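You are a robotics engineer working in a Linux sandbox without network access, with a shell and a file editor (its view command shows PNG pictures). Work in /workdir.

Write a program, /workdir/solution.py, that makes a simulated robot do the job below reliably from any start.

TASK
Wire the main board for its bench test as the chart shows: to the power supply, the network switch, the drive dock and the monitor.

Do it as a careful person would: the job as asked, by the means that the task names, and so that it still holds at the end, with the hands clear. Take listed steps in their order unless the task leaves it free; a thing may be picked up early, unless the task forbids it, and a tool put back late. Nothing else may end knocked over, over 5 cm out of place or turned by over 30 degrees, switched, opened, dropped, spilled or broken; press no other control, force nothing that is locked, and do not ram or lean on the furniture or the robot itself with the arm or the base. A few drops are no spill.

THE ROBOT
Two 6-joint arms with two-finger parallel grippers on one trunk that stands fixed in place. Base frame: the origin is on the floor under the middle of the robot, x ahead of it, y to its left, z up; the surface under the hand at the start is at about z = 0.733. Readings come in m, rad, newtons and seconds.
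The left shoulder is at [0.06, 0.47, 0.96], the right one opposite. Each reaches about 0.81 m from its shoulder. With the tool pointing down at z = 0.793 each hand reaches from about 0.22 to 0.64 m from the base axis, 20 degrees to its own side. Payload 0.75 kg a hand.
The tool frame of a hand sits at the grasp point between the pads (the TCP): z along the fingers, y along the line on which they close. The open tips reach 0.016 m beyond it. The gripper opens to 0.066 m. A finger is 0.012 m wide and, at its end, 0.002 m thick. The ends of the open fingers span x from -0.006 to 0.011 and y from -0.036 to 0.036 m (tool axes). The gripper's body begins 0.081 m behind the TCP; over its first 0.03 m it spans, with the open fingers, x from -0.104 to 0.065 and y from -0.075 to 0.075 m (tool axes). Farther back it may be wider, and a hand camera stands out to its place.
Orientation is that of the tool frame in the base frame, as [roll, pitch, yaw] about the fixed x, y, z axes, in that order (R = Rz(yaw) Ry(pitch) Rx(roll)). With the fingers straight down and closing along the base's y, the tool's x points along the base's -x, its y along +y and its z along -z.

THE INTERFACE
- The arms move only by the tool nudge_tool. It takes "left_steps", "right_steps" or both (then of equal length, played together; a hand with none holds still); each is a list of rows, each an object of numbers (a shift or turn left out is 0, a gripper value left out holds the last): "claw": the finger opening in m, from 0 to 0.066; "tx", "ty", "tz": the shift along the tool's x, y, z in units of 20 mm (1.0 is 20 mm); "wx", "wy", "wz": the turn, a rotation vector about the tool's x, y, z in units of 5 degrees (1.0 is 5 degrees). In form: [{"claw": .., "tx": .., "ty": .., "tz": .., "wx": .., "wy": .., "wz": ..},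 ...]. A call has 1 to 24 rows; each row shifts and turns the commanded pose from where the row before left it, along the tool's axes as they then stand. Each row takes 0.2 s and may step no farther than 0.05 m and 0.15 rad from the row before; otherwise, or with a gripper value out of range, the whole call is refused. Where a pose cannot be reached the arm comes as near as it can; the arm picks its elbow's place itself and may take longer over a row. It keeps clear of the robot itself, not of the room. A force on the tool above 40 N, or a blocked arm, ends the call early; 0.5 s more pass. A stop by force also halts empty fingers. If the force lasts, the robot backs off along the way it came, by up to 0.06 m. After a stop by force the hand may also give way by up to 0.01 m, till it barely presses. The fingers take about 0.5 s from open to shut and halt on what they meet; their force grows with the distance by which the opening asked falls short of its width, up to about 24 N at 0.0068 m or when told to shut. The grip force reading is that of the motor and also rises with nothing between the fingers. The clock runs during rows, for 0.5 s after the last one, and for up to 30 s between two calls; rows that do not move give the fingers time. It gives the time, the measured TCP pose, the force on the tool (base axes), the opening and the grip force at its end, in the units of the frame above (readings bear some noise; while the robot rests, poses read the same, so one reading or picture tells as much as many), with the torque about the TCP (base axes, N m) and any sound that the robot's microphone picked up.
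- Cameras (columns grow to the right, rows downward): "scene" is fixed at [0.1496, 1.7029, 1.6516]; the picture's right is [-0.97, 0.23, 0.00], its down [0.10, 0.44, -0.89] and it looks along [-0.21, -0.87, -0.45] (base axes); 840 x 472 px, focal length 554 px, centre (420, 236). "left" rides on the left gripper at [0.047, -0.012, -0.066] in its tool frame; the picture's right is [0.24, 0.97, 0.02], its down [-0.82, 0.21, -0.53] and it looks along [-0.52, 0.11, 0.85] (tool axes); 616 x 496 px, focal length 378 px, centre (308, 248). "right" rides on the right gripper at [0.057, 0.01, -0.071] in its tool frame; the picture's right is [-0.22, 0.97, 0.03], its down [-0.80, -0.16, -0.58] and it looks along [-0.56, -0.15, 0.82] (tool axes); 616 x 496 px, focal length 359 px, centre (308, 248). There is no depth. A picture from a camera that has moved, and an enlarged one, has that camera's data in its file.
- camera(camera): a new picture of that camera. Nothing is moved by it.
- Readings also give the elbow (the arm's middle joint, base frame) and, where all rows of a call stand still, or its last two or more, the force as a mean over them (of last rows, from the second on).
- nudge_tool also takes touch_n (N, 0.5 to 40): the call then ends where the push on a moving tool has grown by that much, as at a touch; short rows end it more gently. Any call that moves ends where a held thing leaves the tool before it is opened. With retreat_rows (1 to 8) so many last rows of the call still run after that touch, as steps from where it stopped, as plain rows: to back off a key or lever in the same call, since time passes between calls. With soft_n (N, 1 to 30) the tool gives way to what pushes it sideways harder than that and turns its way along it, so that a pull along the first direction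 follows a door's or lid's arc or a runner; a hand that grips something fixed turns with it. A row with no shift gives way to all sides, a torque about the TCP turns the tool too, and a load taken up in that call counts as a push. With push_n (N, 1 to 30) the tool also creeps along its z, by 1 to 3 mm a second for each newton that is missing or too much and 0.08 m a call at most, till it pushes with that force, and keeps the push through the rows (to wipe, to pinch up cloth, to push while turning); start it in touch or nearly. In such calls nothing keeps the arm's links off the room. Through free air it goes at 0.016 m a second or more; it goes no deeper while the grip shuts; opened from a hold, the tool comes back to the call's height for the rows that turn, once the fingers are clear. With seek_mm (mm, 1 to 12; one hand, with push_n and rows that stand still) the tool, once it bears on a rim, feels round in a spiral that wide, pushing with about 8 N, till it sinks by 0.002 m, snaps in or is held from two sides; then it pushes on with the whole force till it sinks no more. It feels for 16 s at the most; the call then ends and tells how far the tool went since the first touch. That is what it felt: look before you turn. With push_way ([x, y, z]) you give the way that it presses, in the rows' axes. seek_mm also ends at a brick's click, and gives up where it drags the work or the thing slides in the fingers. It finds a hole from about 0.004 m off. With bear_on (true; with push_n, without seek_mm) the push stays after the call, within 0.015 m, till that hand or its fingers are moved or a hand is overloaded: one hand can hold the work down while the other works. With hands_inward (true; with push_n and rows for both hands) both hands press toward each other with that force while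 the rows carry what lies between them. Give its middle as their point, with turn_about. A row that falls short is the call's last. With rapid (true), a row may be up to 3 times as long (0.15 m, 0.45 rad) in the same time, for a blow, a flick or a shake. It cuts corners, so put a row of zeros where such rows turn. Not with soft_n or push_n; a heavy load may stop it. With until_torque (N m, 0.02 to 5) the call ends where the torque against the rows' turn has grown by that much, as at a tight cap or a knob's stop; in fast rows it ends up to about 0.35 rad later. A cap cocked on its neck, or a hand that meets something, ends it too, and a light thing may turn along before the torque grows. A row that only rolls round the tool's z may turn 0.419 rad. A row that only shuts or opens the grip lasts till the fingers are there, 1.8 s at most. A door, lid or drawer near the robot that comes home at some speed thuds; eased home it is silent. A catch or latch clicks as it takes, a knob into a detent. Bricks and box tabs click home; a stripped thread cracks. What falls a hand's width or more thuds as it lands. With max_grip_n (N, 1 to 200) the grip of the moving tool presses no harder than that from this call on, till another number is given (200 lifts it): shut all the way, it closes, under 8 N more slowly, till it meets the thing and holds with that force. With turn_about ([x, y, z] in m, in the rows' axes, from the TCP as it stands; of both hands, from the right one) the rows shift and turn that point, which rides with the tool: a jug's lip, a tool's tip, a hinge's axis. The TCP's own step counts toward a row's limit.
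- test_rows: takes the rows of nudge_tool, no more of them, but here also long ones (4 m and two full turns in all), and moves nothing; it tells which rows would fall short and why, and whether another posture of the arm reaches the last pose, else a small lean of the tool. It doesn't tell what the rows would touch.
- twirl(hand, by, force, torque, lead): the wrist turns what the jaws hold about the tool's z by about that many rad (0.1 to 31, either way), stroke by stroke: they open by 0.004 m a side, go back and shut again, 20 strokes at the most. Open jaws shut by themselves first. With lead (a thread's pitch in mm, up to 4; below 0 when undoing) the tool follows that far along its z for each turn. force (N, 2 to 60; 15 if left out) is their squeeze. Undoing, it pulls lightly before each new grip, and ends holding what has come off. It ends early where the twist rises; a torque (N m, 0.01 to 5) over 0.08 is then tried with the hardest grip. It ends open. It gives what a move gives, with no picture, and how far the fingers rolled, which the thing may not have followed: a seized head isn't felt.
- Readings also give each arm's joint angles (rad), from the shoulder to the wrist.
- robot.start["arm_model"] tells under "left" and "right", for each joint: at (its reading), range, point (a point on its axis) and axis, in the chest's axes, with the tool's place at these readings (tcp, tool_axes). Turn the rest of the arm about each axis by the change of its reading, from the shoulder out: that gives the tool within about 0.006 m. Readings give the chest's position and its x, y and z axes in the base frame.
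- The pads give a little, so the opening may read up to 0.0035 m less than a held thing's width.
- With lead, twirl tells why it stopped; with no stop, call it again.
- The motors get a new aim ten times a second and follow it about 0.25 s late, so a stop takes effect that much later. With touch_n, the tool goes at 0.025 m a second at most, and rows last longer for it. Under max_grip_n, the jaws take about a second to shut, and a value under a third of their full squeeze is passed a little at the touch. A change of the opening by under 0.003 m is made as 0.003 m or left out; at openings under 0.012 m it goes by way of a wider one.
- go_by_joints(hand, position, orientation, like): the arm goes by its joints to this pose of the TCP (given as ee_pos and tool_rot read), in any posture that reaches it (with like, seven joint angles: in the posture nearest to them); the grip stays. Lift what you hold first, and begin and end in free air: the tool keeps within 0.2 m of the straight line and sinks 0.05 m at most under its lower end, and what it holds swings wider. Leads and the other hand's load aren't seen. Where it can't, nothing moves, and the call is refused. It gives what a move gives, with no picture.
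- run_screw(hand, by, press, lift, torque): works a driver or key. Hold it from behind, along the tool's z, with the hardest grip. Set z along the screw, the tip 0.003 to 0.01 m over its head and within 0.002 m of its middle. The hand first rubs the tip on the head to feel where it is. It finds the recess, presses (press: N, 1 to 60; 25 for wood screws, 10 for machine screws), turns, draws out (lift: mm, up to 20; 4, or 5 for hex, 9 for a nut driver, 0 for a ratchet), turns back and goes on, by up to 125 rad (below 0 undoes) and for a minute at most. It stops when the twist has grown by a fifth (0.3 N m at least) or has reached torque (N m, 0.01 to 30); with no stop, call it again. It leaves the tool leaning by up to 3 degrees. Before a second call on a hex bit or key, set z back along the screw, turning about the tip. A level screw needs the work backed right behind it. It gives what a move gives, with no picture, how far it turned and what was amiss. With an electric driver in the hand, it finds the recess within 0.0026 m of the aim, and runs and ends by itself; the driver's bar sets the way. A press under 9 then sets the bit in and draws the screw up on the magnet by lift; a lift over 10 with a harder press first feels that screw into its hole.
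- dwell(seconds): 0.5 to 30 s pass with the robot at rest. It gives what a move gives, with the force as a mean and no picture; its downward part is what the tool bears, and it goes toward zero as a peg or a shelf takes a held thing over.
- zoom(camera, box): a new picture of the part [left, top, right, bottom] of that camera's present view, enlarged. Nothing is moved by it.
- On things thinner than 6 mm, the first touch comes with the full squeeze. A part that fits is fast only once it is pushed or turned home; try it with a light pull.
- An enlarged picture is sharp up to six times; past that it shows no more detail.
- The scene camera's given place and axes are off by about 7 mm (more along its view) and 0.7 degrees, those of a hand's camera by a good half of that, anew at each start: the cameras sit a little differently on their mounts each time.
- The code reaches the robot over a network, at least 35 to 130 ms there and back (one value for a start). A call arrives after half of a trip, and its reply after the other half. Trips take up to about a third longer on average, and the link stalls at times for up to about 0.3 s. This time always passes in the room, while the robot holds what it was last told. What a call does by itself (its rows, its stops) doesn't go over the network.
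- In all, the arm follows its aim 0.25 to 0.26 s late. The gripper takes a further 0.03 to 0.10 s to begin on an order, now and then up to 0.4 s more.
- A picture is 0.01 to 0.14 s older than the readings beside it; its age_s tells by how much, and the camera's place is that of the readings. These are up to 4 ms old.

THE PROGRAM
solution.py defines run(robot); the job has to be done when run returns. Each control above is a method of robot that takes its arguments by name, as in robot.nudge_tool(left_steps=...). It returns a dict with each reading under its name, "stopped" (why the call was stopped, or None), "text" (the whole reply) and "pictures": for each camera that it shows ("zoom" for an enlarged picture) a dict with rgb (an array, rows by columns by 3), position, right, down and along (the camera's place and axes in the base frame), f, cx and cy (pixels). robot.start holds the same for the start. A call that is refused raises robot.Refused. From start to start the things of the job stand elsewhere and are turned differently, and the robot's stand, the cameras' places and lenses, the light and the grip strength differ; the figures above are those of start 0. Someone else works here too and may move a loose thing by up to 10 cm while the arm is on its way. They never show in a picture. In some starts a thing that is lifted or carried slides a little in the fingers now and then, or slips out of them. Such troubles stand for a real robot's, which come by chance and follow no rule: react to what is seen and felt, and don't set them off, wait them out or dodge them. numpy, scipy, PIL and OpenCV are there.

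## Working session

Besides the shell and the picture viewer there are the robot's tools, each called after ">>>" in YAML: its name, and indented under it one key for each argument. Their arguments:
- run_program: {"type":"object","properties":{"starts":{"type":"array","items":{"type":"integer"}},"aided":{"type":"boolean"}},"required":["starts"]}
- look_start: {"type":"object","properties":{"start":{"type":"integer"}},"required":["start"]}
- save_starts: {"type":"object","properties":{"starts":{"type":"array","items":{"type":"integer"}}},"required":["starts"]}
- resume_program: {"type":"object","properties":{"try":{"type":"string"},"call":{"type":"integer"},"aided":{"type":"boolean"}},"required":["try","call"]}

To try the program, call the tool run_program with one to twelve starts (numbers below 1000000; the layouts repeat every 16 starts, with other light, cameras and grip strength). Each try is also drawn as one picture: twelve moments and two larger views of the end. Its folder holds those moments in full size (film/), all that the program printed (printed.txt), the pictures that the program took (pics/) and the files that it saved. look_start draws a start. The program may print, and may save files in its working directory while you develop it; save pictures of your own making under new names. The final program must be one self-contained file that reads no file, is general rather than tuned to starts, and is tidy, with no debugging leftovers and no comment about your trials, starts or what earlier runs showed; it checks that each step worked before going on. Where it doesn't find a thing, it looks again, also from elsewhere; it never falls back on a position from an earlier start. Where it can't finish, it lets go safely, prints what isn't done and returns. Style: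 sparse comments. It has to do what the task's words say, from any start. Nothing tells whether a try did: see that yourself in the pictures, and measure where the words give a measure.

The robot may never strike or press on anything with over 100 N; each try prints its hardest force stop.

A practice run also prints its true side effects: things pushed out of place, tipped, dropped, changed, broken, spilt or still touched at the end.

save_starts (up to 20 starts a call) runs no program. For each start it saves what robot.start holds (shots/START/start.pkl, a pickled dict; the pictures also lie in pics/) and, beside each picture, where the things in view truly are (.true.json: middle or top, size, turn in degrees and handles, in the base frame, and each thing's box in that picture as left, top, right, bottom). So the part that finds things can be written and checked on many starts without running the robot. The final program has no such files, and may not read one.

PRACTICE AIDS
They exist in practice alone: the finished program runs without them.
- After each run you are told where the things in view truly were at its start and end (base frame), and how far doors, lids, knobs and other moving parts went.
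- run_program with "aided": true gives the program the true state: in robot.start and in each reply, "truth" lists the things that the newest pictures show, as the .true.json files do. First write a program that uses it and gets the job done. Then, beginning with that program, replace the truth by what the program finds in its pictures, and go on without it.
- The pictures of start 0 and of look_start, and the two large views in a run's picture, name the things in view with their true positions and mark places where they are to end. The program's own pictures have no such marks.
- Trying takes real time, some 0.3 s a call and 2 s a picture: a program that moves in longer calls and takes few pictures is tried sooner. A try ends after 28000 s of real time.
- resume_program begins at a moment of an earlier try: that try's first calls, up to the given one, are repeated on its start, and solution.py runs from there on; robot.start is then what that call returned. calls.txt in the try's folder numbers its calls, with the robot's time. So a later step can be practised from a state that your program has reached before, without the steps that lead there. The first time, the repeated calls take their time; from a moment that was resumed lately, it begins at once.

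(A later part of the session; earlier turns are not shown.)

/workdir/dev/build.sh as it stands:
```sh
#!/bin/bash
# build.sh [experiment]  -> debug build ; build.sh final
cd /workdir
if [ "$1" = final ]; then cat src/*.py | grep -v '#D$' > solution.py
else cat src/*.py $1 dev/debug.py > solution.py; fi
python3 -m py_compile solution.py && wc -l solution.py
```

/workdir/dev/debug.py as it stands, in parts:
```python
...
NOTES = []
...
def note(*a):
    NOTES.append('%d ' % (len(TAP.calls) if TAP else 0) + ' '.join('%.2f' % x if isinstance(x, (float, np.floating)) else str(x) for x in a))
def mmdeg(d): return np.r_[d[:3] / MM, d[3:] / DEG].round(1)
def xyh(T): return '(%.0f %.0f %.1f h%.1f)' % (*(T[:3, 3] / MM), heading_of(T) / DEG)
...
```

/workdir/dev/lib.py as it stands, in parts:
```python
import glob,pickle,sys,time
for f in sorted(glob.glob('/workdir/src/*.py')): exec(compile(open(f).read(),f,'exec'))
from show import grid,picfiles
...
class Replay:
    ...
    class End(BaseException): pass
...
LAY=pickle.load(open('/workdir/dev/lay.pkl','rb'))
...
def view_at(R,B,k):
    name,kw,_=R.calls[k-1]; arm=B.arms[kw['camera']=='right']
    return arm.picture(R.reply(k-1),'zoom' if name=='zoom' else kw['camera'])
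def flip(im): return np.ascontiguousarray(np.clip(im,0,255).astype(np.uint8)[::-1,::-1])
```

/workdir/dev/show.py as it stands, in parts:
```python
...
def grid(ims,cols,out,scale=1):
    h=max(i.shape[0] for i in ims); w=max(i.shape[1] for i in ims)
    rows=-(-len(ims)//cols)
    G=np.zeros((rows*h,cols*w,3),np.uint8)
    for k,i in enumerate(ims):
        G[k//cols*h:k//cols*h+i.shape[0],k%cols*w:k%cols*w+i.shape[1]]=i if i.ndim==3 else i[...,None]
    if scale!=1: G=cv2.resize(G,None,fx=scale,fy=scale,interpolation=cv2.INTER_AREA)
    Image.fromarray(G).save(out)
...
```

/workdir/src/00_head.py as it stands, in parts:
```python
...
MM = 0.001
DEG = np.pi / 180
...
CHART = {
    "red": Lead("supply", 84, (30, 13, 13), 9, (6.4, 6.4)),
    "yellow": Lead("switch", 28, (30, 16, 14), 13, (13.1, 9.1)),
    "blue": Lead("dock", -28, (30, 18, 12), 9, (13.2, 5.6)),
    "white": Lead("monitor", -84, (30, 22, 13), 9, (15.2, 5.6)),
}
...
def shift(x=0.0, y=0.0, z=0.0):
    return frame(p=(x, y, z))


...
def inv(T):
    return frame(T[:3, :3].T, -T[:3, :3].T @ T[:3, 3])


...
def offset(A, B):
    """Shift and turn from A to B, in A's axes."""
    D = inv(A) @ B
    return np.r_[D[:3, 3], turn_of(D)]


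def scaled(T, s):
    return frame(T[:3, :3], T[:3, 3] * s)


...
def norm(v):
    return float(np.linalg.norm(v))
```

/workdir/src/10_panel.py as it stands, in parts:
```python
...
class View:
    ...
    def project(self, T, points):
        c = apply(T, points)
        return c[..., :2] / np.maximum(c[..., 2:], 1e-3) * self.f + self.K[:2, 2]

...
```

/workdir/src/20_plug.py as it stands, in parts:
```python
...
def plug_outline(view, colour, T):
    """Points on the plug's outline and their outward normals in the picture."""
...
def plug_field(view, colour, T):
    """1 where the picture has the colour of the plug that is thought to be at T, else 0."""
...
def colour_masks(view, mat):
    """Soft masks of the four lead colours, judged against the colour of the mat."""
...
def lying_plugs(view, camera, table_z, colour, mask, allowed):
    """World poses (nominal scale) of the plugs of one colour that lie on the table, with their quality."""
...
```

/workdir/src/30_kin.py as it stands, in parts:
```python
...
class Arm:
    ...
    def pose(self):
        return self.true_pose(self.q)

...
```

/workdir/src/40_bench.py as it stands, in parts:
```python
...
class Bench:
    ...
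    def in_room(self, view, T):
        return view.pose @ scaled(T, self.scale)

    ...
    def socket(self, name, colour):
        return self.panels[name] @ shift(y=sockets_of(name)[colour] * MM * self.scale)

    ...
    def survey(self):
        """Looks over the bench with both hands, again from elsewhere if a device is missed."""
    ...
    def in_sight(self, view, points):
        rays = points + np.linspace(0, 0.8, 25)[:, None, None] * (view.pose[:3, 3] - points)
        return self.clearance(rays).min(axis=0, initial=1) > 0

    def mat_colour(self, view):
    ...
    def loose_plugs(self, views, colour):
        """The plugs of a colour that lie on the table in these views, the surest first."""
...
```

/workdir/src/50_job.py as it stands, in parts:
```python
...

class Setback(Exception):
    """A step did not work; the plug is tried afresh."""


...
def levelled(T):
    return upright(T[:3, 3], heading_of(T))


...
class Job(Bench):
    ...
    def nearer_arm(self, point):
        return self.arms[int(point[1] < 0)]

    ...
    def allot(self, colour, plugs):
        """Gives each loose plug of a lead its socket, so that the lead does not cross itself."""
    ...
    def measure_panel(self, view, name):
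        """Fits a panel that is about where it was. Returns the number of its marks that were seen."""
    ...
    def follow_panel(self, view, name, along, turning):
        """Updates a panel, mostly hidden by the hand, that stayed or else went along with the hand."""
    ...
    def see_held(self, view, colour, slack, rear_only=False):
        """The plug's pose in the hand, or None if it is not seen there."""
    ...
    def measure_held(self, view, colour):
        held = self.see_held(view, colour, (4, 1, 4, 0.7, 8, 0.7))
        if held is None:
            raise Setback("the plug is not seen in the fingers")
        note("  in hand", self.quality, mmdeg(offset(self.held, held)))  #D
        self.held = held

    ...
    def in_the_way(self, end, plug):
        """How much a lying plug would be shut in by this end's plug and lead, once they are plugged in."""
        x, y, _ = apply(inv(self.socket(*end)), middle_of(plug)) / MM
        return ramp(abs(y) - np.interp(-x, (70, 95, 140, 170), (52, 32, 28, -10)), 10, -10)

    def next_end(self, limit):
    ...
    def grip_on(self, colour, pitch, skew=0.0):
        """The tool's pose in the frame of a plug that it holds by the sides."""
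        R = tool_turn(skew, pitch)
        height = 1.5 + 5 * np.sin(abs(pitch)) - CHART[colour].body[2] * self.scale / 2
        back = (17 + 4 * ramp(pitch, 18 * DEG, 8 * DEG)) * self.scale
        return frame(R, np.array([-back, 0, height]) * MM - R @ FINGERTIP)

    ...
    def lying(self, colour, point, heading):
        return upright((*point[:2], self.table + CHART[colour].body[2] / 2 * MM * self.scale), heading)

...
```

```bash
        note("  down", mmdeg(offset(plug, arm.pose @ inv(grasp.grip))))  #D
        if arm.pose[2, 3] - (plug @ grasp.grip)[2, 3] > 0.0045:
            raise Setback("the fingers did not get down beside the plug")
        arm.claw(0)
        across = apply(inv(arm.pose), middle_of(plug)) * (1, 0, 1)
        axis = (arm.pose[:3, :3].T @ plug[:3, 0]) * (1, 0, 1)
        axis /= norm(axis)
        self.carrier = arm
        self.held = frame(np.c_[axis, (0, 1, 0), np.cross(axis, (0, 1, 0))], across) @ shift(15 * MM)
        note("  width", arm.width / MM - CHART[colour].body[1] * self.scale)  #D
        if not -2.3 < arm.width / MM - CHART[colour].body[1] * self.scale < 0.5:
            raise Setback("the fingers did not close on the plug's sides")

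    def pick(self, grasp, colour, plug):
        arm, grip = grasp.arm, grasp.grip
        self.hover(grasp, plug)
        for _ in range(3):
            before, plug = plug, self.refit_lying(arm, colour, plug)
            if arm.pose[2, 3] - (plug @ grip)[2, 3] < 0.025 and apart(plug, before) < 0.003:
                break
            arm.settle(raised(plug @ grip, 0.017), 1.5 * MM)
        self.close_on(grasp, colour, plug)
        arm.move(raised(arm.pose, 0.03), step=0.01)
        self.measure_held(arm.look(around(arm.pose @ self.held, (-45, 10), (-15, 15), (0,))), colour)

    def carry(self, arm, goal):
        """Brings the held plug over a pose, above the leads that are already plugged in."""
        height = self.table + 0.078
        plug = arm.pose @ self.held
        if plug[2, 3] < height - 0.01:
            self.travel(arm, raised(plug, height - plug[2, 3]) @ shift(-0.015) @ inv(self.held))
        self.travel(arm, raised(goal, max(0, height - goal[2, 3])) @ inv(self.held))

    def lay_down(self, arm, place):
        arm.move(raised(place, 0.012) @ inv(self.held), step=0.012, free=False)
        arm.settle(place @ inv(self.held), 1.5 * MM, 2)
        self.let_go(arm)

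    def let_go(self, arm):
        arm.claw(min(OPEN, arm.width + 0.011))
        self.carrier = None
        clear = raised(arm.pose @ shift(z=-0.012), 0.015)
        arm.move(clear, raised(clear @ shift(z=-0.02), max(0.02, self.table + 0.07 - clear[2, 3])), step=0.01)

    # ------------------------------------------------------------ holding a device

    def plan_hold(self, arm, end, busy):
        """A pose in which this arm presses the device down while the other one works at the poses busy."""
        name, sockets = end.name, sockets_of(end.name)
        if name == "board":
            spots = [(15, y, 54.5) for colour, y in sockets.items() if colour != end.colour]
            spots += [(48, y, 31) for y in (-108, -56, 0, 56, 108)]
        else:
            spots = [(x, y, PANELS[name].size[2]) for x in (20, 38) for y in (-30, 0, 30)]
        options = []
        for (x, y, z), swing, pitch, roll in itertools.product(spots, (0, 20, -20, -40), (25, 40, 50, 60),
                                                               range(-135, 136, 45)):
            point = apply(self.panels[name], np.array([x, y, z - SOCKET_Z]) * MM * self.scale)
            out = point - arm.kin.shoulder
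            R = tool_turn(np.arctan2(out[1], out[0]) + SIDE[arm.hand] * swing * DEG, pitch * DEG)
            R = R @ turn([0, 0, roll * DEG])
            T = frame(R, point - R @ FINGERTIP + abs(5 * MM * R[2, 0]) * UP)
            cost = arm.strain(raised(T, -0.015)) + arm.strain(raised(T, 0.04)) / 2
            options.append((cost + abs(y - sockets[end.colour]) / 40 + pitch / 40 + abs(roll) / 150 + (z < 40), T))
        for cost, T in sorted(options, key=lambda item: item[0]):
            if cost > 12:
                break
            body = arm.body(T, 0)
            body = body[np.linalg.norm(body - apply(T, FINGERTIP), axis=1) > 0.03]
            if self.clearance(body).min() > 0.004 and all(
                    self.gap_to_other(arm, raised(T, height), 0, pose) > 0.02 for pose in busy for height in (0, 0.03)):
                note("hold", cost, apply(inv(self.panels[name]) @ T, FINGERTIP) / MM, arm.posture(T))  #D
                return T
        return None

    def hold(self, arm, T):
        arm.claw(0)
        self.travel(arm, raised(T, 0.03) @ shift(z=-0.06), 0.03)
        self.pressing = (arm, T)
        arm.move(raised(T, 0.03))
        arm.settle(raised(T, 0.008), 2 * MM, 2)
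        force = 0.0
        for _ in range(14):
            height = arm.pose[2, 3] - T[2, 3] - 0.004
            more = arm.bear(raised(T, height), -force * UP, -UP)
            if more is None or height < -0.016 or force + more > 20:
                break
            force = max(0, force + more)
        note("  pressing", force, more, mmdeg(offset(T, arm.pose)), arm.force)  #D

    def end_hold(self):
        if self.pressing:
            (arm, T), self.pressing = self.pressing, None
            arm.move(raised(T, 0.03), raised(T, 0.03) @ shift(z=-0.06), step=0.012)
            self.rest(arm)

    # ------------------------------------------------------------ plugging in

    def approach(self, arm, end):
        """Brings the plug in front of its socket and measures where the device stands now."""
        inward = -0.028 * np.sign(sockets_of(end.name)[end.colour])
        for _ in range(3):
            for back, side, up in ((0.06, inward, 0.034), (0.07, 0, 0.015), (0.07, -inward or 0.02, 0.034)):
                goal = self.socket(*end) @ shift(-back, side, up)
                if apart(goal, arm.pose @ self.held) > 0.05:
                    self.carry(arm, goal)
                if apart(goal, arm.pose @ self.held) > 0.008:
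                    self.tow(arm, [goal @ inv(self.held)])
                view = arm.look()
                self.measure_held(view, end.colour)
                if self.measure_panel(view, end.name):
                    return
            self.find_panel(arm, end.name)
        raise Setback(f"the {end.name} is not seen from in front of its socket")

    def line_up(self, arm, end):
        tip = CHART[end.colour].tip * MM * self.scale
        gaps = [0.025, 0.011]
        for k in range(14):
            gap = gaps.pop(0) if gaps else 0.004 - 0.0012 * (k % 2)
            if not arm.move(levelled(self.socket(*end)) @ shift(-tip - gap) @ inv(self.held), step=0.007):
                break
            view = self.close_up(arm, end)
            seen = self.follow_panel(view, end.name, (0, 0), 1) or self.measure_panel(view, end.name)
            if gap > 0.01:
                self.measure_held(view, end.colour)
                if not seen and gap > 0.02:
                    raise Setback(f"the {end.name} is no longer where it was")
            else:
                now = self.see_held(view, end.colour, (2, 0.7, 0.05, 0.1, 0.05, 0.5), True)
                if now is None or apart(now, self.held) > 0.0012:
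                    note("  moved in hand", self.quality, now is None or mmdeg(offset(self.held, now)))  #D
                    gaps = [0.011]
            miss = offset(levelled(self.socket(*end)), arm.pose @ self.held @ shift(tip))
            note("  line", self.quality, self.marks, mmdeg(miss))  #D
            if not gaps and miss[0] > -0.006 and norm(miss[1:3]) < 0.9 * MM and norm(miss[3:]) < 2 * DEG:
                return
        raise Setback("the plug could not be lined up")

    def row_heading(self):
        """The way that the row of devices faces, and with it the rail behind them."""
        middles = np.array([apply(panel, (0.065, 0, 0)) for panel in self.panels.values()])
        return -np.arctan(np.polyfit(middles[:, 1], middles[:, 0], 1)[0])

    def lean(self, arm, end, aim, force, way, depth):
        """One step with the plug in its socket. Returns the force that was lacking and the plug's new depth."""
        start = arm.pose @ self.held
        more = arm.bear(aim @ shift(offset(levelled(self.socket(*end)), start)[0]) @ inv(self.held), force, way)
        view = self.close_up(arm, end)
        along = (arm.pose @ self.held - start)[:2, 3]
        if not self.follow_panel(view, end.name, along, 3) and not self.pressing and depth > -0.005:
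            self.panels[end.name] = shift(*along) @ self.panels[end.name]
        now = self.see_held(view, end.colour, (2, 0.7, 0.05, 0.1, 0.05, 0.5), True)
        inside = offset(levelled(self.socket(*end)), arm.pose @ (self.held if now is None else now))
        note("  %s %.0f" % ("f" if way @ aim[:3, 0] > 0 else "pull", force @ way + (more or 0)),  #D
             (aim[:3, :3].T @ arm.force).round().astype(int), self.quality, self.marks, mmdeg(inside)[[0, 1, 2, 4, 5]],  #D
             "dev", mmdeg(offset(self.trails[end.name][0], self.panels[end.name]))[[0, 1, 5]],  #D
             "slip", now is None or offset(self.held, now)[0] / MM)  #D
        return more, inside[0]

    def push_home(self, arm, end):
        """Pushes until the plug snaps in, following the device if it slides back to the rail. False at the rim."""
        tip, trail = CHART[end.colour].tip * MM * self.scale, self.trails[end.name]
        first, square = levelled(self.socket(*end)), self.row_heading()
        force, step, depth, snapped = 0.0, 0.003, -tip, False
        for _ in range(80):
            socket = levelled(self.socket(*end))
            trail.append(levelled(self.panels[end.name]))
            askew = wrap(heading_of(socket) - square)
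            steer = np.sign(askew) * ramp(abs(askew), 15 * DEG, 25 * DEG)
            steer *= apart(first, socket) > 0.004 and not self.pressing and not snapped
            aim = socket @ upright((step * (1 - 0.7 * abs(steer)), 0.004 * steer, 0), -0.035 * steer)
            more, depth = self.lean(arm, end, aim, socket[:3, :2] @ (force, 3 * steer), socket[:3, 0], depth)
            if snapped:
                return True
            snapped = "snap" in arm.reply["text"]
            if more is None or force + more > 29 or norm(arm.force) > 36:
                break
            if depth < 1.0 * MM - tip and (force + more > 9 or offset(first, self.socket(*end))[0] > 0.006):
                return False
            force = max(0, force + 0.8 * more)
            step = 0.0045 if apart(socket, self.socket(*end)) > 0.003 else 0.003 if force < 18 else 0.002
        if snapped or depth > -1.1 * MM:
            return True
        raise Setback("the plug did not go home")

    def draw_back(self, arm, end):
        """Brings a device that has slid far back along its trail, by a light pull. False if the plug came loose."""
        def astray(panel):
            d = offset(trail[0] @ shift(0.065), panel @ shift(0.065))
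            return max(norm(d[:2]) / 0.05, abs(d[5]) / (30 * DEG))

        trail, force = self.trails[end.name], 0.0
        to_socket = inv(self.panels[end.name]) @ self.socket(*end)
        for _ in range(60 * (astray(self.panels[end.name]) > 0.85)):
            panel = levelled(self.panels[end.name])
            if astray(panel) < 0.75:
                break
            while len(trail) > 1 and (apart(panel, trail[-1]) < 0.015 or astray(trail[-1]) > astray(panel)):
                trail.pop()
            d = offset(panel @ to_socket, trail[-1] @ to_socket) * (1, 1, 0, 0, 0, 1)
            way = panel[:3, :3] @ d[:3] / norm(d[:3])
            more, depth = self.lean(arm, end, moved(panel @ to_socket, d * 0.004 / norm(d[:3])), force * way, way, 0)
            if "pop" in arm.reply["text"] or depth < -3 * MM:
                return False
            if more is None or force + more > 15:
                break
            force = max(0, force + 0.8 * more)
        return True

    def plug_in(self, arm, end):
        started = self.ajar.pop(end, None) is not None
        if not started:
            self.approach(arm, end)
            self.tow(arm, [self.socket(*end) @ shift(-0.05, 0, 0.02) @ inv(self.held)])
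        busy = [self.socket(*end) @ shift(x) @ inv(self.held) for x in (-0.035, 0.008)] + [arm.pose]
        hold = self.plan_hold(arm.other, end, busy)
        if hold is not None:
            self.hold(arm.other, hold)
        for k in range(3):
            if k or not started:
                self.line_up(arm, end)
            if self.push_home(arm, end):
                break
        else:
            raise Setback("the plug met the rim of its socket")
        if not self.pressing and not self.draw_back(arm, end) and not self.push_home(arm, end):
            raise Setback("the plug came out again")
        arm.play([arm.q - arm.lag(arm.q, 0)])
        self.plugged.add(end)
        self.loose.pop(end, None)
        self.let_go(arm)
        self.end_hold()

    # ------------------------------------------------------------ the order of work

    def put_away(self, end):
        """After a setback: lays down what is held and clears both hands."""
        if self.carrier:
            arm = self.carrier
            plug = arm.pose @ self.held
            if arm.width > 0.004 and plug[2, 3] > self.table + 0.02:
                if self.clearance(plug[:3, 3]) < 0.025:
                    arm.move(plug @ shift(-0.035) @ inv(self.held), step=0.005, free=False)
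                    plug = arm.pose @ self.held
                self.end_hold()
                places = [self.lying(end.colour, apply(plug, (-back, side, 0)), heading_of(plug))
                          for back in (0, 0.03, 0.06) for side in (0, 0.025, -0.025, 0.05, -0.05)]
                place = min(places, key=lambda T: self.crowding(end, T, self.plugged) + 40 * apart(T, plug)
                            + min(arm.strain(T @ inv(self.held)), 20))
                arm.move(raised(place, 0.06) @ inv(self.held), step=0.012, free=False)
                self.lay_down(arm, place)
                plug = place
            else:
                self.let_go(arm)
            self.loose[end] = self.lying(end.colour, plug[:3, 3], heading_of(plug))
        self.end_hold()
        for arm in self.arms:
            if arm.pose[2, 3] < self.table + 0.07:
                arm.move(raised(arm.pose, self.table + 0.09 - arm.pose[2, 3]), step=0.012)

    def attempt(self, end):
        blockers = [other for other, T in self.loose.items()
                    if other != end and self.shifted[other] < 3 and self.in_the_way(end, T) > 0.4]
        clearing = bool(blockers) and end not in self.ajar
        end = blockers[0] if clearing else end
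        (self.shifted if clearing else self.tries)[end] += 1
        note("=====", "clear" if clearing else "", *end)  #D
        try:
            for arm in self.arms:
                if not arm.command_known:
                    self.rest(arm)
            if end in self.ajar:
                plug = levelled(self.socket(*end)) @ shift(self.ajar[end])
                grasp, place = self.choose(self.plans_to_plug(end, plug))
                self.hover(grasp, plug)
                self.close_on(grasp, end.colour, plug)
            else:
                plug = self.find_plug(end)
                grasp, place = self.choose((self.plans_to_clear if clearing else self.plans_to_plug)(end, plug))
                self.pick(grasp, end.colour, plug)
            if place is None:
                self.plug_in(grasp.arm, end)
            else:
                self.carry(grasp.arm, place)
                self.lay_down(grasp.arm, place)
                self.loose[end] = place
                self.shifted[end] += not clearing
        except Setback as setback:
            note("SETBACK", setback)  #D
            self.put_away(end)

    def inspect(self, end):
        """Looks whether the plug is home in this socket."""
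        arm = self.nearer_arm(self.socket(*end)[:3, 3])
        for swing in (0, 15, -15):
            socket = self.socket(*end)
            view = self.overlook(arm, apply(socket, (-0.01, 0, 0)), heading_of(socket) + swing * DEG, 12 * DEG, 0.2)
            if self.measure_panel(view, end.name):
                break
            self.find_panel(arm, end.name)
        else:
            raise Setback(f"the {end.name} could not be checked")
        socket = levelled(self.socket(*end))
        view = arm.look(around(socket, (-55, 5), (-20, 20), (0,)))
        T, quality = max((fit_plug(view, end.colour, self.in_view(view, socket @ shift(x)), (3, 1, 0.05, 0.1, 0.05, 2),
                                   rear_only=True) for x in (0, -0.005, -0.01)), key=lambda fit: fit[1])
        depth = offset(socket, self.in_room(view, T))[0]
        note("inspect", *end, quality, mmdeg(offset(socket, self.in_room(view, T))))  #D
        self.plugged.discard(end)
        if quality > 0.45 and depth > -2 * MM:
            self.plugged.add(end)
        elif quality > 0.45:
            self.ajar[end] = depth

    def work(self):
        if not self.survey():
            raise Setback("not found: " + ", ".join(sorted(set(PANELS) - set(self.panels))))
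        for colour in CHART:
            self.allot(colour, self.loose_plugs(self.views, colour))
        for limit in (5, 7, 9):
            while end := self.next_end(limit):
                self.attempt(end)
            for end in sorted(self.plugged, key=lambda end: self.socket(*end)[1, 3]):
                self.inspect(end)
            if len(self.plugged) == len(ENDS):
                break


def run(robot):
    job = Job(robot)
    try:
        job.work()
    except (Setback, robot.Refused) as trouble:
        print("Stopped:", trouble)
    for arm in job.arms:
        job.rest(arm)
    for end in ENDS:
        if end not in job.plugged:
            print(f"Not done: the {end.colour} lead is not plugged into the {end.name}.")
    note("PLUGGED", len(job.plugged), dict(job.tries).values())  #D
E
dev/build.sh
```

```text
1654 solution.py
```

```bash
cd /workdir/dev && cat > t.py <<'E'
exec(open('lib.py').read())
os.chdir('/workdir')
R=Replay('runs/013_start0'); J=Job(R); J.survey()
J.loose_plugs(J.views,'white')
for k in (956,959,1013,1159): J.loose_plugs([view_at(R,J,k)],'white')
def seq(end,ks,pitch,nfull):
    J.held=inv(J.grip_on(end.colour,pitch*DEG)); last=None
    for i,k in enumerate(ks):
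        v=view_at(R,J,k); arm=v.arm; arm.width=.02
        along=(arm.pose-last)[:2,3] if last is not None else (0,0); last=arm.pose
        if i==0: J.measure_panel(v,end.name); J.marks=-1
        else: J.follow_panel(v,end.name,along if i>nfull else (0,0),3)
        if i<nfull: J.measure_held(v,end.colour); now=J.held
        else: now=J.see_held(v,end.colour,(2,.7,.05,.1,.05,.5),True)
        if i%2==0 or i<5: note(k,J.marks,J.quality,None if now is None else (mmdeg(offset(levelled(J.socket(*end)),arm.pose@now)),'%.1f'%(offset(J.held,now)[0]/MM)))
seq(End('board','blue'),[271]+list(range(291,335,2)),20,3)
seq(End('supply','red'),[k for k in R.files if 470<k<546],15,3)
seq(End('board','white'),[k for k in R.files if 1105<k<1136],15,3)
print('\n'.join(' '.join(n.split()).replace('array','') for n in NOTES))
E
python3 t.py | cut -c1-200
```

```text
0 survey 735.52 97.55 [('rboard', 4), ('rmonitor', 4), ('lswitch', 4), ('rdock', 3), ('lsupply', 2), ('rswitch', 1), ('lboard', 1)] 2
0 {'board': '(534 -79 778.4 h0.2)', 'switch': '(571 118 778.4 h-1.1)', 'dock': '(541 -280 778.4 h3.4)', 'monitor': '(538 -418 778.4 h-5.0)', 'supply': '(541 304 778.4 h-6.4)'}
0 white [('2.08', '(483 -393 742.3 h-17.4)'), ('2.01', '(520 -300 741.9 h-2.4)'), ('0.09', '(563 476 742.3 h-93.6)'), ('0.04', '(615 472 741.8 h-94.2)')]
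0 white [('0.55', '(483 -392 741.8 h-17.5)'), ('0.27', '(520 -300 741.9 h-1.7)')]
0 white [('0.55', '(520 -300 741.9 h-1.7)'), ('0.55', '(483 -393 741.7 h-17.6)')]
0 white []
0 white [('0.33', '(474 -165 740.6 h12.8)')]
0 panel 19 [15.3 2.9 0.5 0.1 -0. 3.6]
0 in hand 0.58 [ 1.9 -0.2 -0.6 -0.3 -0.8 0.1]
0 271 -1 0.58 (([-57.8, 1.1, 31.3, -0.1, -0.9, -0.4]), '0.0')
0 in hand 0.74 [-0.8 -0.1 0.6 0.2 0.5 -0.4]
0 291 9 0.74 (([-35. , 0.2, -1.8, -0.1, -0.1, -0.4]), '0.0')
0 in hand 0.74 [-0.3 0.1 0.1 -0. 0.5 0.2]
0 293 13 0.74 (([-19.5, -1.3, -1.2, 0.1, 0.4, 0. ]), '0.0')
0 295 11 0.80 (([-13.5, -0.1, -0.7, 0. , 0.4, 0.3]), '-0.1')
0 297 11 0.88 (([-10.8, -0. , 0. , 0. , 0.3, 0.1]), '-0.2')
0 301 12 0.74 (([-8.2, 0.8, -0. , -0.1, 0.5, -0.2]), '-0.4')
0 305 12 0.83 (([-8.1, 0.8, -0.2, -0.3, 0.8, -0.5]), '-0.3')
0 309 12 0.59 (([-7.8, -0.1, -0.3, -0.2, 0.7, -1.2]), '-1.8')
0 313 12 0.55 (([-7.3, -0.2, -0.3, -0.3, 0.7, -2. ]), '-2.6')
0 317 12 0.74 (([-3.5, -0. , -0.3, -0.1, 0.5, -1.2]), '-0.2')
0 321 12 0.74 (([-1.6, -0.3, -0.3, -0.1, 0.6, -1.3]), '-0.3')
0 325 13 0.68 (([-0.1, -0.2, -0.2, -0.1, 0.7, -1.3]), '-0.3')
0 329 13 0.67 (([-0.1, -0.2, -0.3, -0.3, 0.7, -1.3]), '-0.4')
0 333 13 0.84 (([ 0.2, -0.1, 0.3, 0.2, 0.3, -0.4]), '-0.6')
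0 in hand 0.83 [ 1.8 -0. -0.2 -0. -3.7 -0.9]
0 472 -1 0.83 (([-60. , 1.8, 32.5, 0.1, -1.8, -1.2]), '0.0')
0 in hand 0.85 [ 0. -0.1 0.1 -0.1 -0.4 -0.1]
0 474 11 0.85 (([-70.8, -0.8, 7.6, -0.4, -2.4, -0.6]), '0.0')
0 in hand 0.92 [-0.4 0. 0.2 -0. 0.9 0.2]
0 476 6 0.92 (([-35.8, -6.7, 1.7, -2.2, -0.2, 1. ]), '0.0')
0 478 5 0.87 (([-19.4, 0.7, 1.8, -0.4, 0.1, 0.7]), '-0.0')
0 480 4 0.83 (([-13.5, -0.7, 1. , -0.3, 0. , 1.1]), '-0.0')
0 484 4 0.87 (([-11. , -7.5, 0.4, -2.3, 0.8, 1.2]), '-0.0')
0 488 8 0.82 (([-5.3, -0.1, 0.2, 0.1, 0.4, 0.4]), '-0.0')
0 492 9 0.92 (([-3.1, 0. , 0.1, -0.1, 0.5, 0.7]), '-0.0')
0 496 10 0.82 (([-2.2, 0.1, -0.1, -0.1, 0. , 0.5]), '-0.1')
0 500 10 0.83 (([-1.8, -0.1, 0.2, -1.1, 0.2, -0.1]), '-0.2')
0 504 9 0.85 (([-1.7, -0.1, 0.5, -2.4, 0.6, 0.4]), '-0.2')
0 508 10 0.78 (([-1.6, 0.1, 0.5, -0.3, -0. , -1.1]), '-0.3')
0 512 10 0.87 (([-1.6, 0.1, 0.6, -0.2, 0.1, -0.5]), '-0.3')
0 516 10 0.82 (([-1.6, 0.2, 0.6, 0.4, 0.3, -1.4]), '-0.3')
0 520 10 0.87 (([-1.6, 0.2, 0.5, 0.1, 0.2, -1.3]), '-0.3')
0 524 9 0.85 (([-1.5, 0. , 0.6, -2.5, 0.8, 0.3]), '-0.3')
0 528 10 0.87 (([-1.5, 0.2, 0.7, 0.3, 0.3, -1.3]), '-0.3')
0 532 10 0.90 (([-1.4, 0.2, 0.5, 0.4, 0.5, -1. ]), '-0.4')
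0 536 10 0.90 (([-1.2, 0.1, 0.4, 0.4, 0.7, -0.6]), '-0.5')
0 540 10 0.87 (([-0. , 0.2, -0. , 0.2, 0.5, -0.8]), '-0.6')
0 544 10 0.87 (([ 1.2, 0.1, -0.3, -0.3, 0.7, 0.1]), '-0.8')
0 panel 7 [-1.5 2.3 1. -0. 0. 0. ]
0 in hand 0.71 [ 1.2 0.1 -0.1 0.3 -0.4 0.4]
0 1106 -1 0.71 (([-52.7, -33.8, 19.8, -1.1, 0.5, -3.2]), '0.0')
0 in hand 0.71 [ 0. -0. -0.3 -0.6 0.6 -0.1]
0 1127 4 0.71 (([-36. , 5.1, 1.3, -0.3, -0.2, 0. ]), '0.0')
0 in hand 0.68 [ 0.2 0. 0.1 0.5 -0.7 0.2]
0 1129 5 0.68 (([-23.2, 2.2, -1.9, -0. , 0.1, -0.3]), '0.0')
0 1131 4 0.83 (([-15.4, 1.1, -1.3, 0.3, -0. , -0.6]), '0.0')
0 1133 4 0.82 (([-13.8, 1.2, -2.2, -0.1, 2. , -0.8]), '-0.0')
```

```bash
cd /workdir/dev && cat > plan.py <<'E'
exec(open('lib.py').read())
os.chdir('/workdir')
R=Replay('runs/013_start0')
for k in eval(sys.argv[1]):
    P,plugs=LAY[k][:2]
    if len(P)<5: continue
    J=Job(R); J.panels=dict(P); J.table=min(p['foot_top_z'][0] for p in plugs); J.scale=(P['board'][2,3]-J.table)/.044
    for c in CHART:
        J.allot(c,[J.lying(c,p['centre'],(p['yaw']+90)*DEG)@shift(.022) for p in plugs if p['name'].startswith(c)])
    out=[]
    while end:=J.next_end(5):
        bl=[o for o,T in J.loose.items() if o!=end and J.shifted[o]<3 and J.in_the_way(end,T)>.4]
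        e=bl[0] if bl else end
        (J.shifted if bl else J.tries)[e]+=1
        plans=(J.plans_to_clear if bl else J.plans_to_plug)(e,J.loose[e])
        c,g,place=min(plans,key=lambda p:p[0],default=(np.inf,None,None))
        if c==np.inf: out.append(f'{e.colour[0]}{e.name[:2]}:FAIL'); J.tries[e]+=2; continue
        out.append(f"{'clr-' if bl else ''}{e.colour[0]}{e.name[:2]}:{g.arm.hand[0].upper()}{np.arccos(-g.grip[2,2])/DEG:.0f}/{c:.0f}"+('' if place is None else '>(%.0f,%.0f)'%tuple((place-J.loose[e])[:2,3]/MM)))
        if place is None: J.plugged.add(e); J.loose.pop(e)
        else: J.loose[e]=place; J.shifted[e]+=not bl
    print(k,' '.join(out))
E
time python3 plan.py 'range(12)'
```

```text
0 rsu:L20/1 wmo:R20/1 ysw:L30/1 clr-bdo:R20/3>(0,-24) bbo:R20/0 ybo:R40/6 rbo:L35/2 clr-wbo:R15/3>(-25,-48) bdo:R20/0 wbo:R15/0
1 ybo:R35/2 bbo:R20/0 rsu:L30/0 wmo:R20/2 ysw:L20/0 rbo:L25/0 clr-wbo:R20/2>(-25,-24) bdo:R20/0 wbo:R20/0
2 ybo:L25/0 ysw:L20/0 bbo:R30/2 bdo:R20/0 rbo:L20/0 rsu:L30/0 wbo:R10/2 wmo:R20/2
3 ybo:L20/0 ysw:L20/0 bbo:R25/0 wmo:R20/0 rbo:L20/0 rsu:L10/2 clr-wbo:R35/11>(0,-84) bdo:R20/0 wbo:R20/3
4 ysw:L25/0 bbo:R20/0 ybo:R25/0 rbo:L20/6>(-9,-162) rbo:R35/2 rsu:L30/1 wmo:R20/1 clr-wbo:R15/5>(-25,-12) bdo:R20/0 wbo:R15/0
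5 ybo:L20/0 ysw:L20/0 rbo:L10/1 rsu:L30/2 wmo:R20/0 bbo:R15/1 bdo:R20/0 wbo:R20/0
6 ysw:L20/0 bbo:R20/0 ybo:L25/0 rbo:L15/1 rsu:L15/2 wmo:R20/2 clr-wbo:R10/5>(0,-72) bdo:R20/0 wbo:R10/0
7 bbo:R40/3 bdo:R20/0 rsu:L30/1 ysw:L20/0 wbo:R25/0 wmo:R20/2 ybo:L25/1 rbo:L20/0
8 ybo:L20/0 bbo:L30/0 bdo:R35/6 rsu:L15/3 wbo:R20/10>(5,94) wbo:L40/5 wmo:R30/0 ysw:L20/0 rbo:L10/0
9 bdo:R20/0 bbo:L20/0 ybo:L20/0 rsu:L35/7 wbo:R25/0 wmo:R20/1 clr-rbo:L15/7>(0,-24) ysw:L15/0 rbo:L15/0
10 ybo:R35/2 bbo:R20/0 rsu:L15/2 wmo:R20/2 ysw:L20/0 rbo:L20/1 clr-wbo:R15/3>(0,-48) bdo:R20/0 wbo:R15/0
11 ybo:L20/0 bbo:L30/2 bdo:R20/0 rsu:L35/9 wbo:R25/0 wmo:R20/2 clr-rbo:L5/4>(0,36) ysw:L15/0 rbo:L5/1
real	0m21.397s
user	0m21.490s
sys	0m0.068s
```

```bash
cd /workdir && python3 - <<'E'
def sub(f,a,b):
    s=open(f).read(); assert s.count(a)==1,(f,a,s.count(a)); open(f,'w').write(s.replace(a,b))
open('dev/sub.py','w').write('''def sub(f,a,b):
    f='/workdir/src/'+{0:'00_head',1:'10_panel',2:'20_plug',3:'30_kin',4:'40_bench',5:'50_job'}[f]+'.py'
    s=open(f).read(); assert s.count(a)==1,(f,a,s.count(a)); open(f,'w').write(s.replace(a,b))
''')
f='src/50_job.py'
sub(f,"""        now = self.see_held(view, end.colour, (2, 0.7, 0.05, 0.1, 0.05, 0.5), True)
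        inside = offset(levelled(self.socket(*end)), arm.pose @ (self.held if now is None else now))
""","""        now = self.see_held(view, end.colour, SLIDING, True)
        slip = 0 if now is None else offset(self.held, now)[0]
        inside = offset(levelled(self.socket(*end)), arm.pose @ self.held @ shift(slip * (norm(force) > 14)))
""")
sub(f,""""slip", now is None or offset(self.held, now)[0] / MM)""",""""slip", slip / MM)""")
sub(f,"now = self.see_held(view, end.colour, (2, 0.7, 0.05, 0.1, 0.05, 0.5), True)","now = self.see_held(view, end.colour, SLIDING, True)")
sub(f,"""

class Setback""","""SLIDING = (2, 0.7, 0.05, 0.1, 0.05, 0.5)  # slack of a plug that can only have moved lengthwise


class Setback""")
sub(f,"depth < 1.0 * MM - tip and (force + more > 9 or","depth < 1.0 * MM - tip and (force + more > 10 or")
E
cd dev; cat > t.py <<'E'
exec(open('lib.py').read())
os.chdir('/workdir')
R=Replay('runs/013_start0'); J=Job(R); J.survey()
_f=fit_plug; _b=best_cover; ims=[]
def best_cover(*a):
    r=_b(*a); print('cover',r[0],xyh(J.in_room(a[0],r[1]))); return r
def fit_plug(v,c,T,*a,**k):
    r=_f(v,c,T,*a,**k); print(r[1],xyh(J.in_room(v,r[0])))
    uv=v.project(r[0],plug_outline(v,c,r[0])[0]); x,y=(uv.mean(0)-50).astype(int).clip(0)
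    for im in (v.rgb,np.dstack([np.maximum(plug_field(v,c,T),k['mask'])*255]*3)):
        im=cv2.resize(im[y:y+100,x:x+100].astype(np.uint8),None,fx=4,fy=4,interpolation=cv2.INTER_CUBIC)
        for p in uv: cv2.circle(im,tuple(((p-(x,y)+.5)*4).astype(int)),1,(255,0,0),-1)
        ims.append(flip(im))
    return r
J.loose_plugs([view_at(R,J,1013)],'white')
grid(ims,4,'v/a.png')
E
rm -f ../v/a.png; python3 t.py
```

```text
cover 0.6172455 (484 -398 741.9 h10.0)
0.375 (485 -398 741.8 h12.5)
cover 0.48406753 (557 -519 741.9 h120.0)
0.30833333333333335 (556 -518 741.9 h121.9)
```

View /workdir/v/a.png

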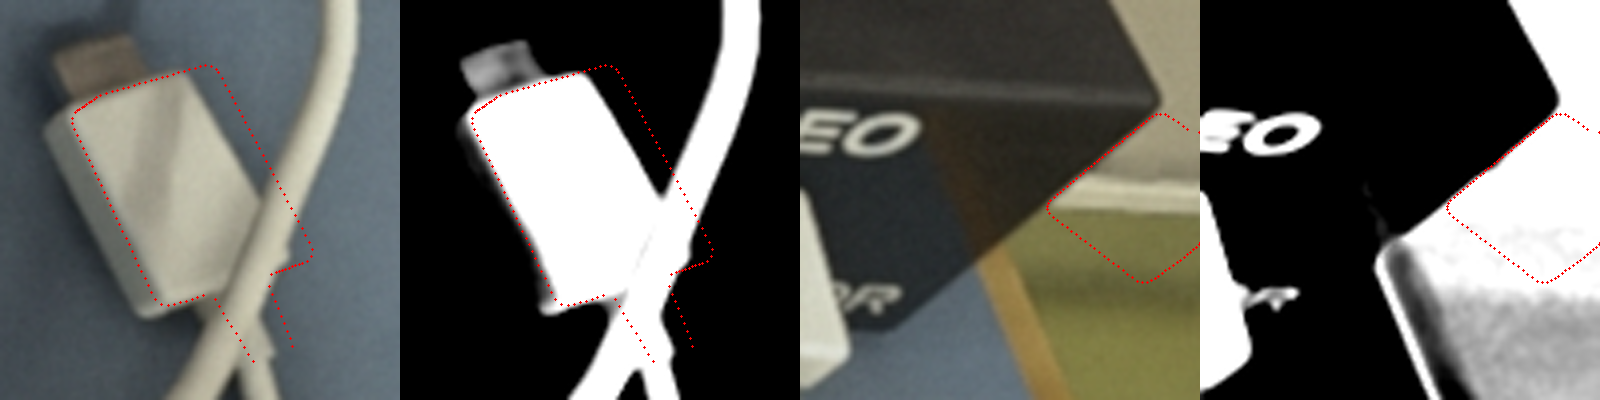

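```bash
cd /workdir/dev && python3 - <<'E'
from sub import sub
sub(2,"        if quality > 0.45:\n            plug = camera @ T","        if quality > 0.45 or score > 0.55:\n            plug = camera @ T")
sub(4,'''"""The plugs of a colour that lie on the table in these views, the surest first."""''','''"""The plugs of a colour that lie on the table in these views, the surest first, and doubtful ones."""''')
sub(4,"seen.append((quality - 0.45, scaled(T, s)))","seen.append((max(quality - 0.45, 0.01), scaled(T, s)))")
sub(4,"""        return [T for weight, T in sorted(plugs, key=lambda item: -item[0]) if weight > 0.1]""",
"""        plugs.sort(key=lambda item: -item[0])
        return [T for weight, T in plugs if weight > 0.12], [T for weight, T in plugs if weight <= 0.12]""")
sub(4,"""            mask = colour_masks(view, self.mat_colour(view))[colour]
            for T, quality in lying_plugs(view, scaled(view.pose, 1 / s), self.table / s, colour, mask,
                                          lambda p: (p[:, 0] * s < back) & self.in_sight(view, p * s)):
                seen.append((max(quality - 0.45, 0.01), scaled(T, s)))
""","""            if colour not in view.plugs:
                mask = colour_masks(view, self.mat_colour(view))[colour]
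                view.plugs[colour] = lying_plugs(view, scaled(view.pose, 1 / s), self.table / s, colour, mask,
                                                 lambda p: (p[:, 0] * s < back) & self.in_sight(view, p * s))
            seen += [(max(quality - 0.45, 0.01), scaled(T, s)) for T, quality in view.plugs[colour]]
""")
sub(1,"        self.grey = self.rgb.min(axis=2)\n","        self.grey = self.rgb.min(axis=2)\n        self.arm, self.q, self.plugs = None, None, {}\n")
sub(5,"""        views, plugs = [], []
        for k, spot in enumerate([near, near, *spots]):
            arm = self.nearer_arm(spot)
""","""        spots, visited, views, doubtful = [near, near, *spots], [], [], []
        for k in range(16):
            hints = [p for p in map(middle_of, doubtful)
                     if norm(p - near) < 0.15 and all(norm(p - spot) > 0.02 for spot in visited)]
            spot = hints[0] if hints else spots.pop(0)
            visited.append(spot)
            arm = self.nearer_arm(spot)
""")
sub(5,"            plugs = self.loose_plugs(views, end.colour)","            plugs, doubtful = self.loose_plugs(views, end.colour)")
sub(5,"self.allot(colour, self.loose_plugs(self.views, colour))","self.allot(colour, self.loose_plugs(self.views, colour)[0])")
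E
cd ..; dev/build.sh
```

```text
1663 solution.py
```

>>> run_program:
  starts: [0,1]
  aided: true

```text
start 0: the program ran to its end; ended at 1127 s after 1115 calls; force stops 0; side effects: none; picture: runs/014_start0/film.png
truly, at the start (base frame, m): red lead middle [0.308, 0.162, 0.735]; red plug middle [0.397, 0.229, 0.74], turned -92.0 degrees; red plug middle [0.442, 0.159, 0.74], turned -63.0 degrees; yellow lead middle [0.392, 0.048, 0.737]; yellow plug middle [0.519, 0.085, 0.74], turned -100.0 degrees; yellow plug middle [0.496, 0.054, 0.74], turned -83.0 degrees; blue lead middle [0.301, -0.038, 0.737]; blue plug middle [0.414, -0.027, 0.74], turned -118.0 degrees; blue plug middle [0.407, -0.128, 0.739], turned -117.0 degrees; white lead middle [0.362, -0.32, 0.736]; white plug middle [0.494, -0.302, 0.74], turned -92.0 degrees; white plug middle [0.457, -0.39, 0.74], turned -108.0 degrees; drive dock middle [0.594, -0.279, 0.794], turned -87.0 degrees; test monitor middle [0.59, -0.427, 0.833], turned -95.0 degrees; main board test rig middle [0.588, -0.082, 0.76], turned -90.0 degrees; network switch middle [0.626, 0.112, 0.77], turned -92.0 degrees
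truly, at the end (base frame, m): red lead middle [0.41, 0.194, 0.746]; red plug middle [0.552, 0.296, 0.776], turned -95.0 degrees; red plug middle [0.452, 0.021, 0.742], turned -117.0 degrees; yellow lead middle [0.434, 0.005, 0.754]; yellow plug middle [0.563, 0.111, 0.777], turned -91.0 degrees; yellow plug middle [0.524, -0.054, 0.777], turned -82.0 degrees; blue lead middle [0.422, -0.16, 0.754]; blue plug middle [0.528, -0.107, 0.777], turned -85.0 degrees; blue plug middle [0.529, -0.265, 0.777], turned -96.0 degrees; white lead middle [0.421, -0.288, 0.754]; white plug middle [0.534, -0.162, 0.777], turned -83.0 degrees; white plug middle [0.514, -0.419, 0.777], turned -96.0 degrees; test monitor middle [0.592, -0.427, 0.833], turned -95.0 degrees; wireless card middle [0.57, 0.494, 0.746], turned -95.0 degrees; green memory card middle [0.577, 0.573, 0.746], turned -95.0 degrees; bench power supply middle [0.626, 0.288, 0.796], turned -97.0 degrees
Not done: the red lead is not plugged into the board.

start 1: the program ran to its end; ended at 1917 s after 2467 calls; force stops 0; side effects: none; picture: runs/014_start1/film.png
truly, at the start (base frame, m): red lead middle [0.274, 0.239, 0.735]; red plug middle [0.382, 0.298, 0.741], turned -80.0 degrees; red plug middle [0.399, 0.21, 0.741], turned -86.0 degrees; yellow lead middle [0.334, 0.068, 0.739]; yellow plug middle [0.479, 0.12, 0.741], turned -80.0 degrees; yellow plug middle [0.42, 0.012, 0.741], turned -84.0 degrees; blue lead middle [0.282, -0.053, 0.737]; blue plug middle [0.382, -0.047, 0.74], turned -119.0 degrees; blue plug middle [0.402, -0.116, 0.74], turned -91.0 degrees; white lead middle [0.325, -0.256, 0.737]; white plug middle [0.455, -0.277, 0.741], turned -122.0 degrees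; white plug middle [0.397, -0.351, 0.741], turned -102.0 degrees; network switch middle [0.608, 0.134, 0.77], turned -107.0 degrees; drive dock middle [0.585, -0.263, 0.793], turned -96.0 degrees; main board test rig middle [0.582, -0.062, 0.761], turned -100.0 degrees; bench power supply middle [0.61, 0.299, 0.796], turned -132.0 degrees
truly, at the end (base frame, m): red lead middle [0.456, 0.184, 0.756]; red plug middle [0.557, 0.298, 0.776], turned -115.0 degrees; red plug middle [0.546, 0.032, 0.777], turned -99.0 degrees; yellow lead middle [0.436, 0.068, 0.754]; yellow plug middle [0.558, 0.124, 0.777], turned -96.0 degrees; yellow plug middle [0.542, -0.021, 0.777], turned -99.0 degrees; blue lead middle [0.381, -0.158, 0.744]; white lead middle [0.412, -0.247, 0.757]; white plug middle [0.5, -0.388, 0.777], turned -97.0 degrees; test monitor middle [0.575, -0.397, 0.831], turned -96.0 degrees; wireless card middle [0.566, 0.524, 0.748], turned -96.0 degrees; drive dock middle [0.59, -0.26, 0.793], turned -96.0 degrees; green memory card middle [0.575, 0.603, 0.747], turned -96.0 degrees; bench power supply middle [0.622, 0.267, 0.796], turned -117.0 degrees; square processor middle [0.629, 0.591, 0.748], turned -97.0 degrees
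Not done: the blue lead is not plugged into the board.
```

```bash
cd /workdir; cat > dev/s.py <<'E'
#!/usr/bin/env python3
# one line per attempt
import sys,re
for d in sys.argv[1:]:
    print('##',d); out=[]; cur=None; insp=[]
    def flush():
        global cur
        if cur: print(' '.join(f'{k}:{v}' if k not in('h','plan','end') else str(v) for k,v in cur.items()))
        cur=None
    for l in open(f'/workdir/runs/{d}/notes.txt'):
        l=' '.join(l.split()).replace('[ ','[').replace(' ]',']'); w=l.split()
        if len(w)<2: continue
        k=w[1]
        if k=='=====': flush(); cur={'h':w[0]+' '+'-'.join(w[2:])}
        elif k=='inspect': flush(); insp.append(f'{w[3][0]}{w[2][:2]} {w[4]} {w[5][1:]}')
        elif k in('PLUGGED','cpu') or not w[0].isdigit() or k=='Traceback': flush(); k=='cpu' or print(l[:150])
        elif cur is None:
            if k in('!','found','REFUSED'): print(l[:100])
        elif k=='plan': cur['plan']=w[2][0].upper()+w[6][:-3]+'/'+w[4][:-1]+('>' if 'place' in l else '')
        elif k in('red','yellow','blue','white'): cur['looks']=cur.get('looks',0)+1
        elif k=='line': cur['line']=cur.get('line',0)+1
        elif k in('f','pull'):
            n=int(cur.get(k,'0x').split('x')[0])+1; g=re.findall(r'\[([^\]]*)\]',l)
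            cur[k]=f"{n}x{w[2]}N d{g[1].split()[0]} dev[{' '.join('%.0f'%float(x) for x in g[2].split())}]"
        elif k=='pressing': cur['hold']=w[2][:-3]
        elif k=='found': cur['found']=' '.join(w[3:6])
        elif k=='moved': cur['moved']=cur.get('moved',0)+1
        elif k=='!': cur['!']=cur.get('!','')+l.split('!')[1].replace(' heard:','')[:45]
        elif k in('SETBACK','REFUSED'): cur['end']=cur.get('end','')+f'@{w[0]} '+' '.join(w[1:])[:70]
    flush(); print(' | '.join(insp))
E
chmod +x dev/s.py; dev/s.py 014_start0 014_start1
```

```text
## 014_start0
36 supply-red looks:1 L25/0.8 line:3 f:22x11N d0.5 dev[63 -9 3] !: snap pull:9x5N d0.3 dev[34 -2 0]
133 monitor-white looks:1 R20/0.0 line:3 f:10x12N d0.4 dev[3 1 -0] !: snap
189 switch-yellow looks:1 L30/0.9 line:8 f:18x21N d-0.8 dev[14 -4 -1] !: snap
268 clear-board-blue looks:1 L20/2.4>
294 board-yellow looks:1 L25/7.9>
322 board-yellow looks:1 R20/1.4 hold:18 line:9 f:15x20N d-1.5 dev[1 1 0] !: snap
426 clear-dock-blue looks:1 R20/3.1>
451 board-blue looks:1 R20/0.0 hold:18 line:4 f:17x19N d-0.3 dev[16 4 6] !: snap
539 board-red looks:1 L20/7.4>
574 board-red !: thud looks:1 L20/11.7>
608 board-red !: thud looks:1 L40/7.9 @639 SETBACK the plug is not seen in the fingers
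644 board-red looks:1 L40/7.3 hold:18 line:14 @719 SETBACK the plug could not be lined up
728 board-red looks:1 L40/5.3 @755 SETBACK the plug is not seen in the fingers
760 clear-board-white looks:1 R15/2.8>
788 dock-blue looks:1 R20/0.0 line:4 f:11x14N d-0.1 dev[14 16 -8] !: snap
850 board-white looks:1 R15/0.1 hold:19 line:4 f:8x11N d0.1 dev[16 4 6] !: snap
952 board-red looks:1 L40/7.1 hold:19 @1000 SETBACK the plug is not seen in the fingers
1008 board-red looks:1 L40/5.1 @1021 SETBACK the plug is not seen in the fingers
1052 board-red looks:1 L40/5.1 @1064 SETBACK the plug is not seen in the fingers
1069 board-red looks:1 L40/5.1 @1084 SETBACK the plug is not seen in the fingers
1115 PLUGGED 7 dict_values([1, 1, 1, 2, 1, 9, 1, 1])
wmo 0.99 0.2 | bdo 0.94 0.3 | wbo 1.00 -0. | bbo 0.99 0.2 | ybo 0.96 -0.5 | ysw 1.00 -0.1 | rsu 1.00 0.1 | wmo 0.97 0.2 | bdo 0.97 0.3 | wbo 1.00 0.1 | bbo 1.00 0. | ybo 0.97 -0.5 | ysw 1.00 -0.1 | rsu 1.00 0.1 | wmo 0.97 0.1 | bdo 0.94 0.3 | wbo 0.99 -0.1 | bbo 0.97 0.3 | ybo 0.99 -0.6 | ysw 1.00 -0.1 | rsu 1.00 -0.1
## 014_start1
36 board-yellow looks:1 R35/2.3 line:10 f:35x28N d-0.5 dev[19 8 -2] !: snap
152 board-blue looks:1 R25/0.2 hold:18 line:31 moved:8 f:16x11N d-8. dev[19 7 -2] @290 SETBACK the plug could not be lined up
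298 board-blue looks:1 R25/0.2 hold:18 line:9 f:26x11N d-7.6 dev[20 8 -2] @410 SETBACK the plug met the rim of its socket
418 board-blue looks:1 R25/0.3 hold:18 line:22 moved:3 f:26x11N d-8.2 dev[19 8 -2] @555 SETBACK the plug met the rim of its socket
563 supply-red looks:1 L30/0.4 line:3 f:46x11N d0.2 dev[63 -54 27] !: snap pull:14x7N d-0.1 dev[32 -32 15]
750 monitor-white looks:1 R25/1.7 line:4 f:14x15N d0.4 dev[18 2 0] !: snap
815 switch-yellow looks:1 L25/0.1 line:3 f:22x21N d-0.3 dev[30 -23 11] !: snap
899 board-red looks:1 L30/1.0 hold:18 line:5 f:11x14N d1.1 dev[20 6 -2] !: snap
1002 board-blue looks:1 R25/0.2 hold:19 line:15 f:24x11N d-8. dev[19 8 -2] moved:1 @1122 SETBACK the plug met the rim of its socket
1131 board-blue looks:1 R25/0.2 hold:19 line:9 f:38x16N d-7.9 dev[19 7 -2] @1268 SETBACK the plug met the rim of its socket
1276 clear-board-white looks:1 R20/2.4>
1302 dock-blue looks:1 R20/0.0 line:4 f:16x23N d0.3 dev[5 4 0] !: snap
1370 clear-board-blue looks:1 R20/0.2>
1392 clear-board-blue looks:1 R20/0.1>
1414 clear-board-blue looks:1 R20/0.1>
1436 board-white looks:1 R20/0.0 hold:18 line:16 f:25x11N d-7.7 dev[19 7 -2] @1568 SETBACK the plug met the rim of its socket
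1577 board-white looks:1 R20/0.0 hold:18 line:20 f:22x10N d-7.9 dev[20 8 -2] @1709 SETBACK the plug met the rim of its socket
1718 board-white looks:1 R20/0.0 hold:19 line:12 f:24x11N d-7.7 dev[19 8 -2] @1839 SETBACK the plug met the rim of its socket
1847 board-white looks:1 R20/0.0 hold:18 line:3 f:19x19N d0.5 dev[30 8 4] !: snap
1968 board-blue looks:1 R25/0.2 hold:19 line:22 f:16x11N d-7.9 dev[29 7 4] moved:4 @2087 SETBACK the plug could not be lined up
2095 board-blue looks:1 R25/0.2 hold:18 line:14 moved:5 @2162 SETBACK the plug could not be lined up
2194 board-blue looks:1 R25/0.2 hold:19 line:21 f:22x11N d-8.2 dev[29 7 4] moved:5 @2321 SETBACK the plug met the rim of its socket
2330 board-blue looks:1 R25/0.2 hold:18 line:9 f:23x12N d-7.8 dev[29 7 4] @2433 SETBACK the plug met the rim of its socket
2467 PLUGGED 7 dict_values([1, 9, 1, 1, 1, 1, 1, 4])
wmo 0.97 -0.2 | bdo 0.82 -0.7 | wbo 0.99 -0.2 | ybo 0.97 -0.1 | rbo 0.93 -0.3 | ysw 1.00 -0.3 | rsu 0.98 -0.4 | wmo 0.97 -0.2 | bdo 0.84 -0.7 | wbo 1.00 -0.2 | ybo 0.95 -0.1 | rbo 0.97 -0.2 | ysw 1.00 -0. | rsu 0.98 -0.3 | wmo 0.97 -0.2 | bdo 0.82 -0.7 | wbo 0.99 -0.3 | ybo 0.95 -0.2 | rbo 0.97 -0.2 | ysw 0.99 -0.3 | rsu 0.97 -0.3
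```

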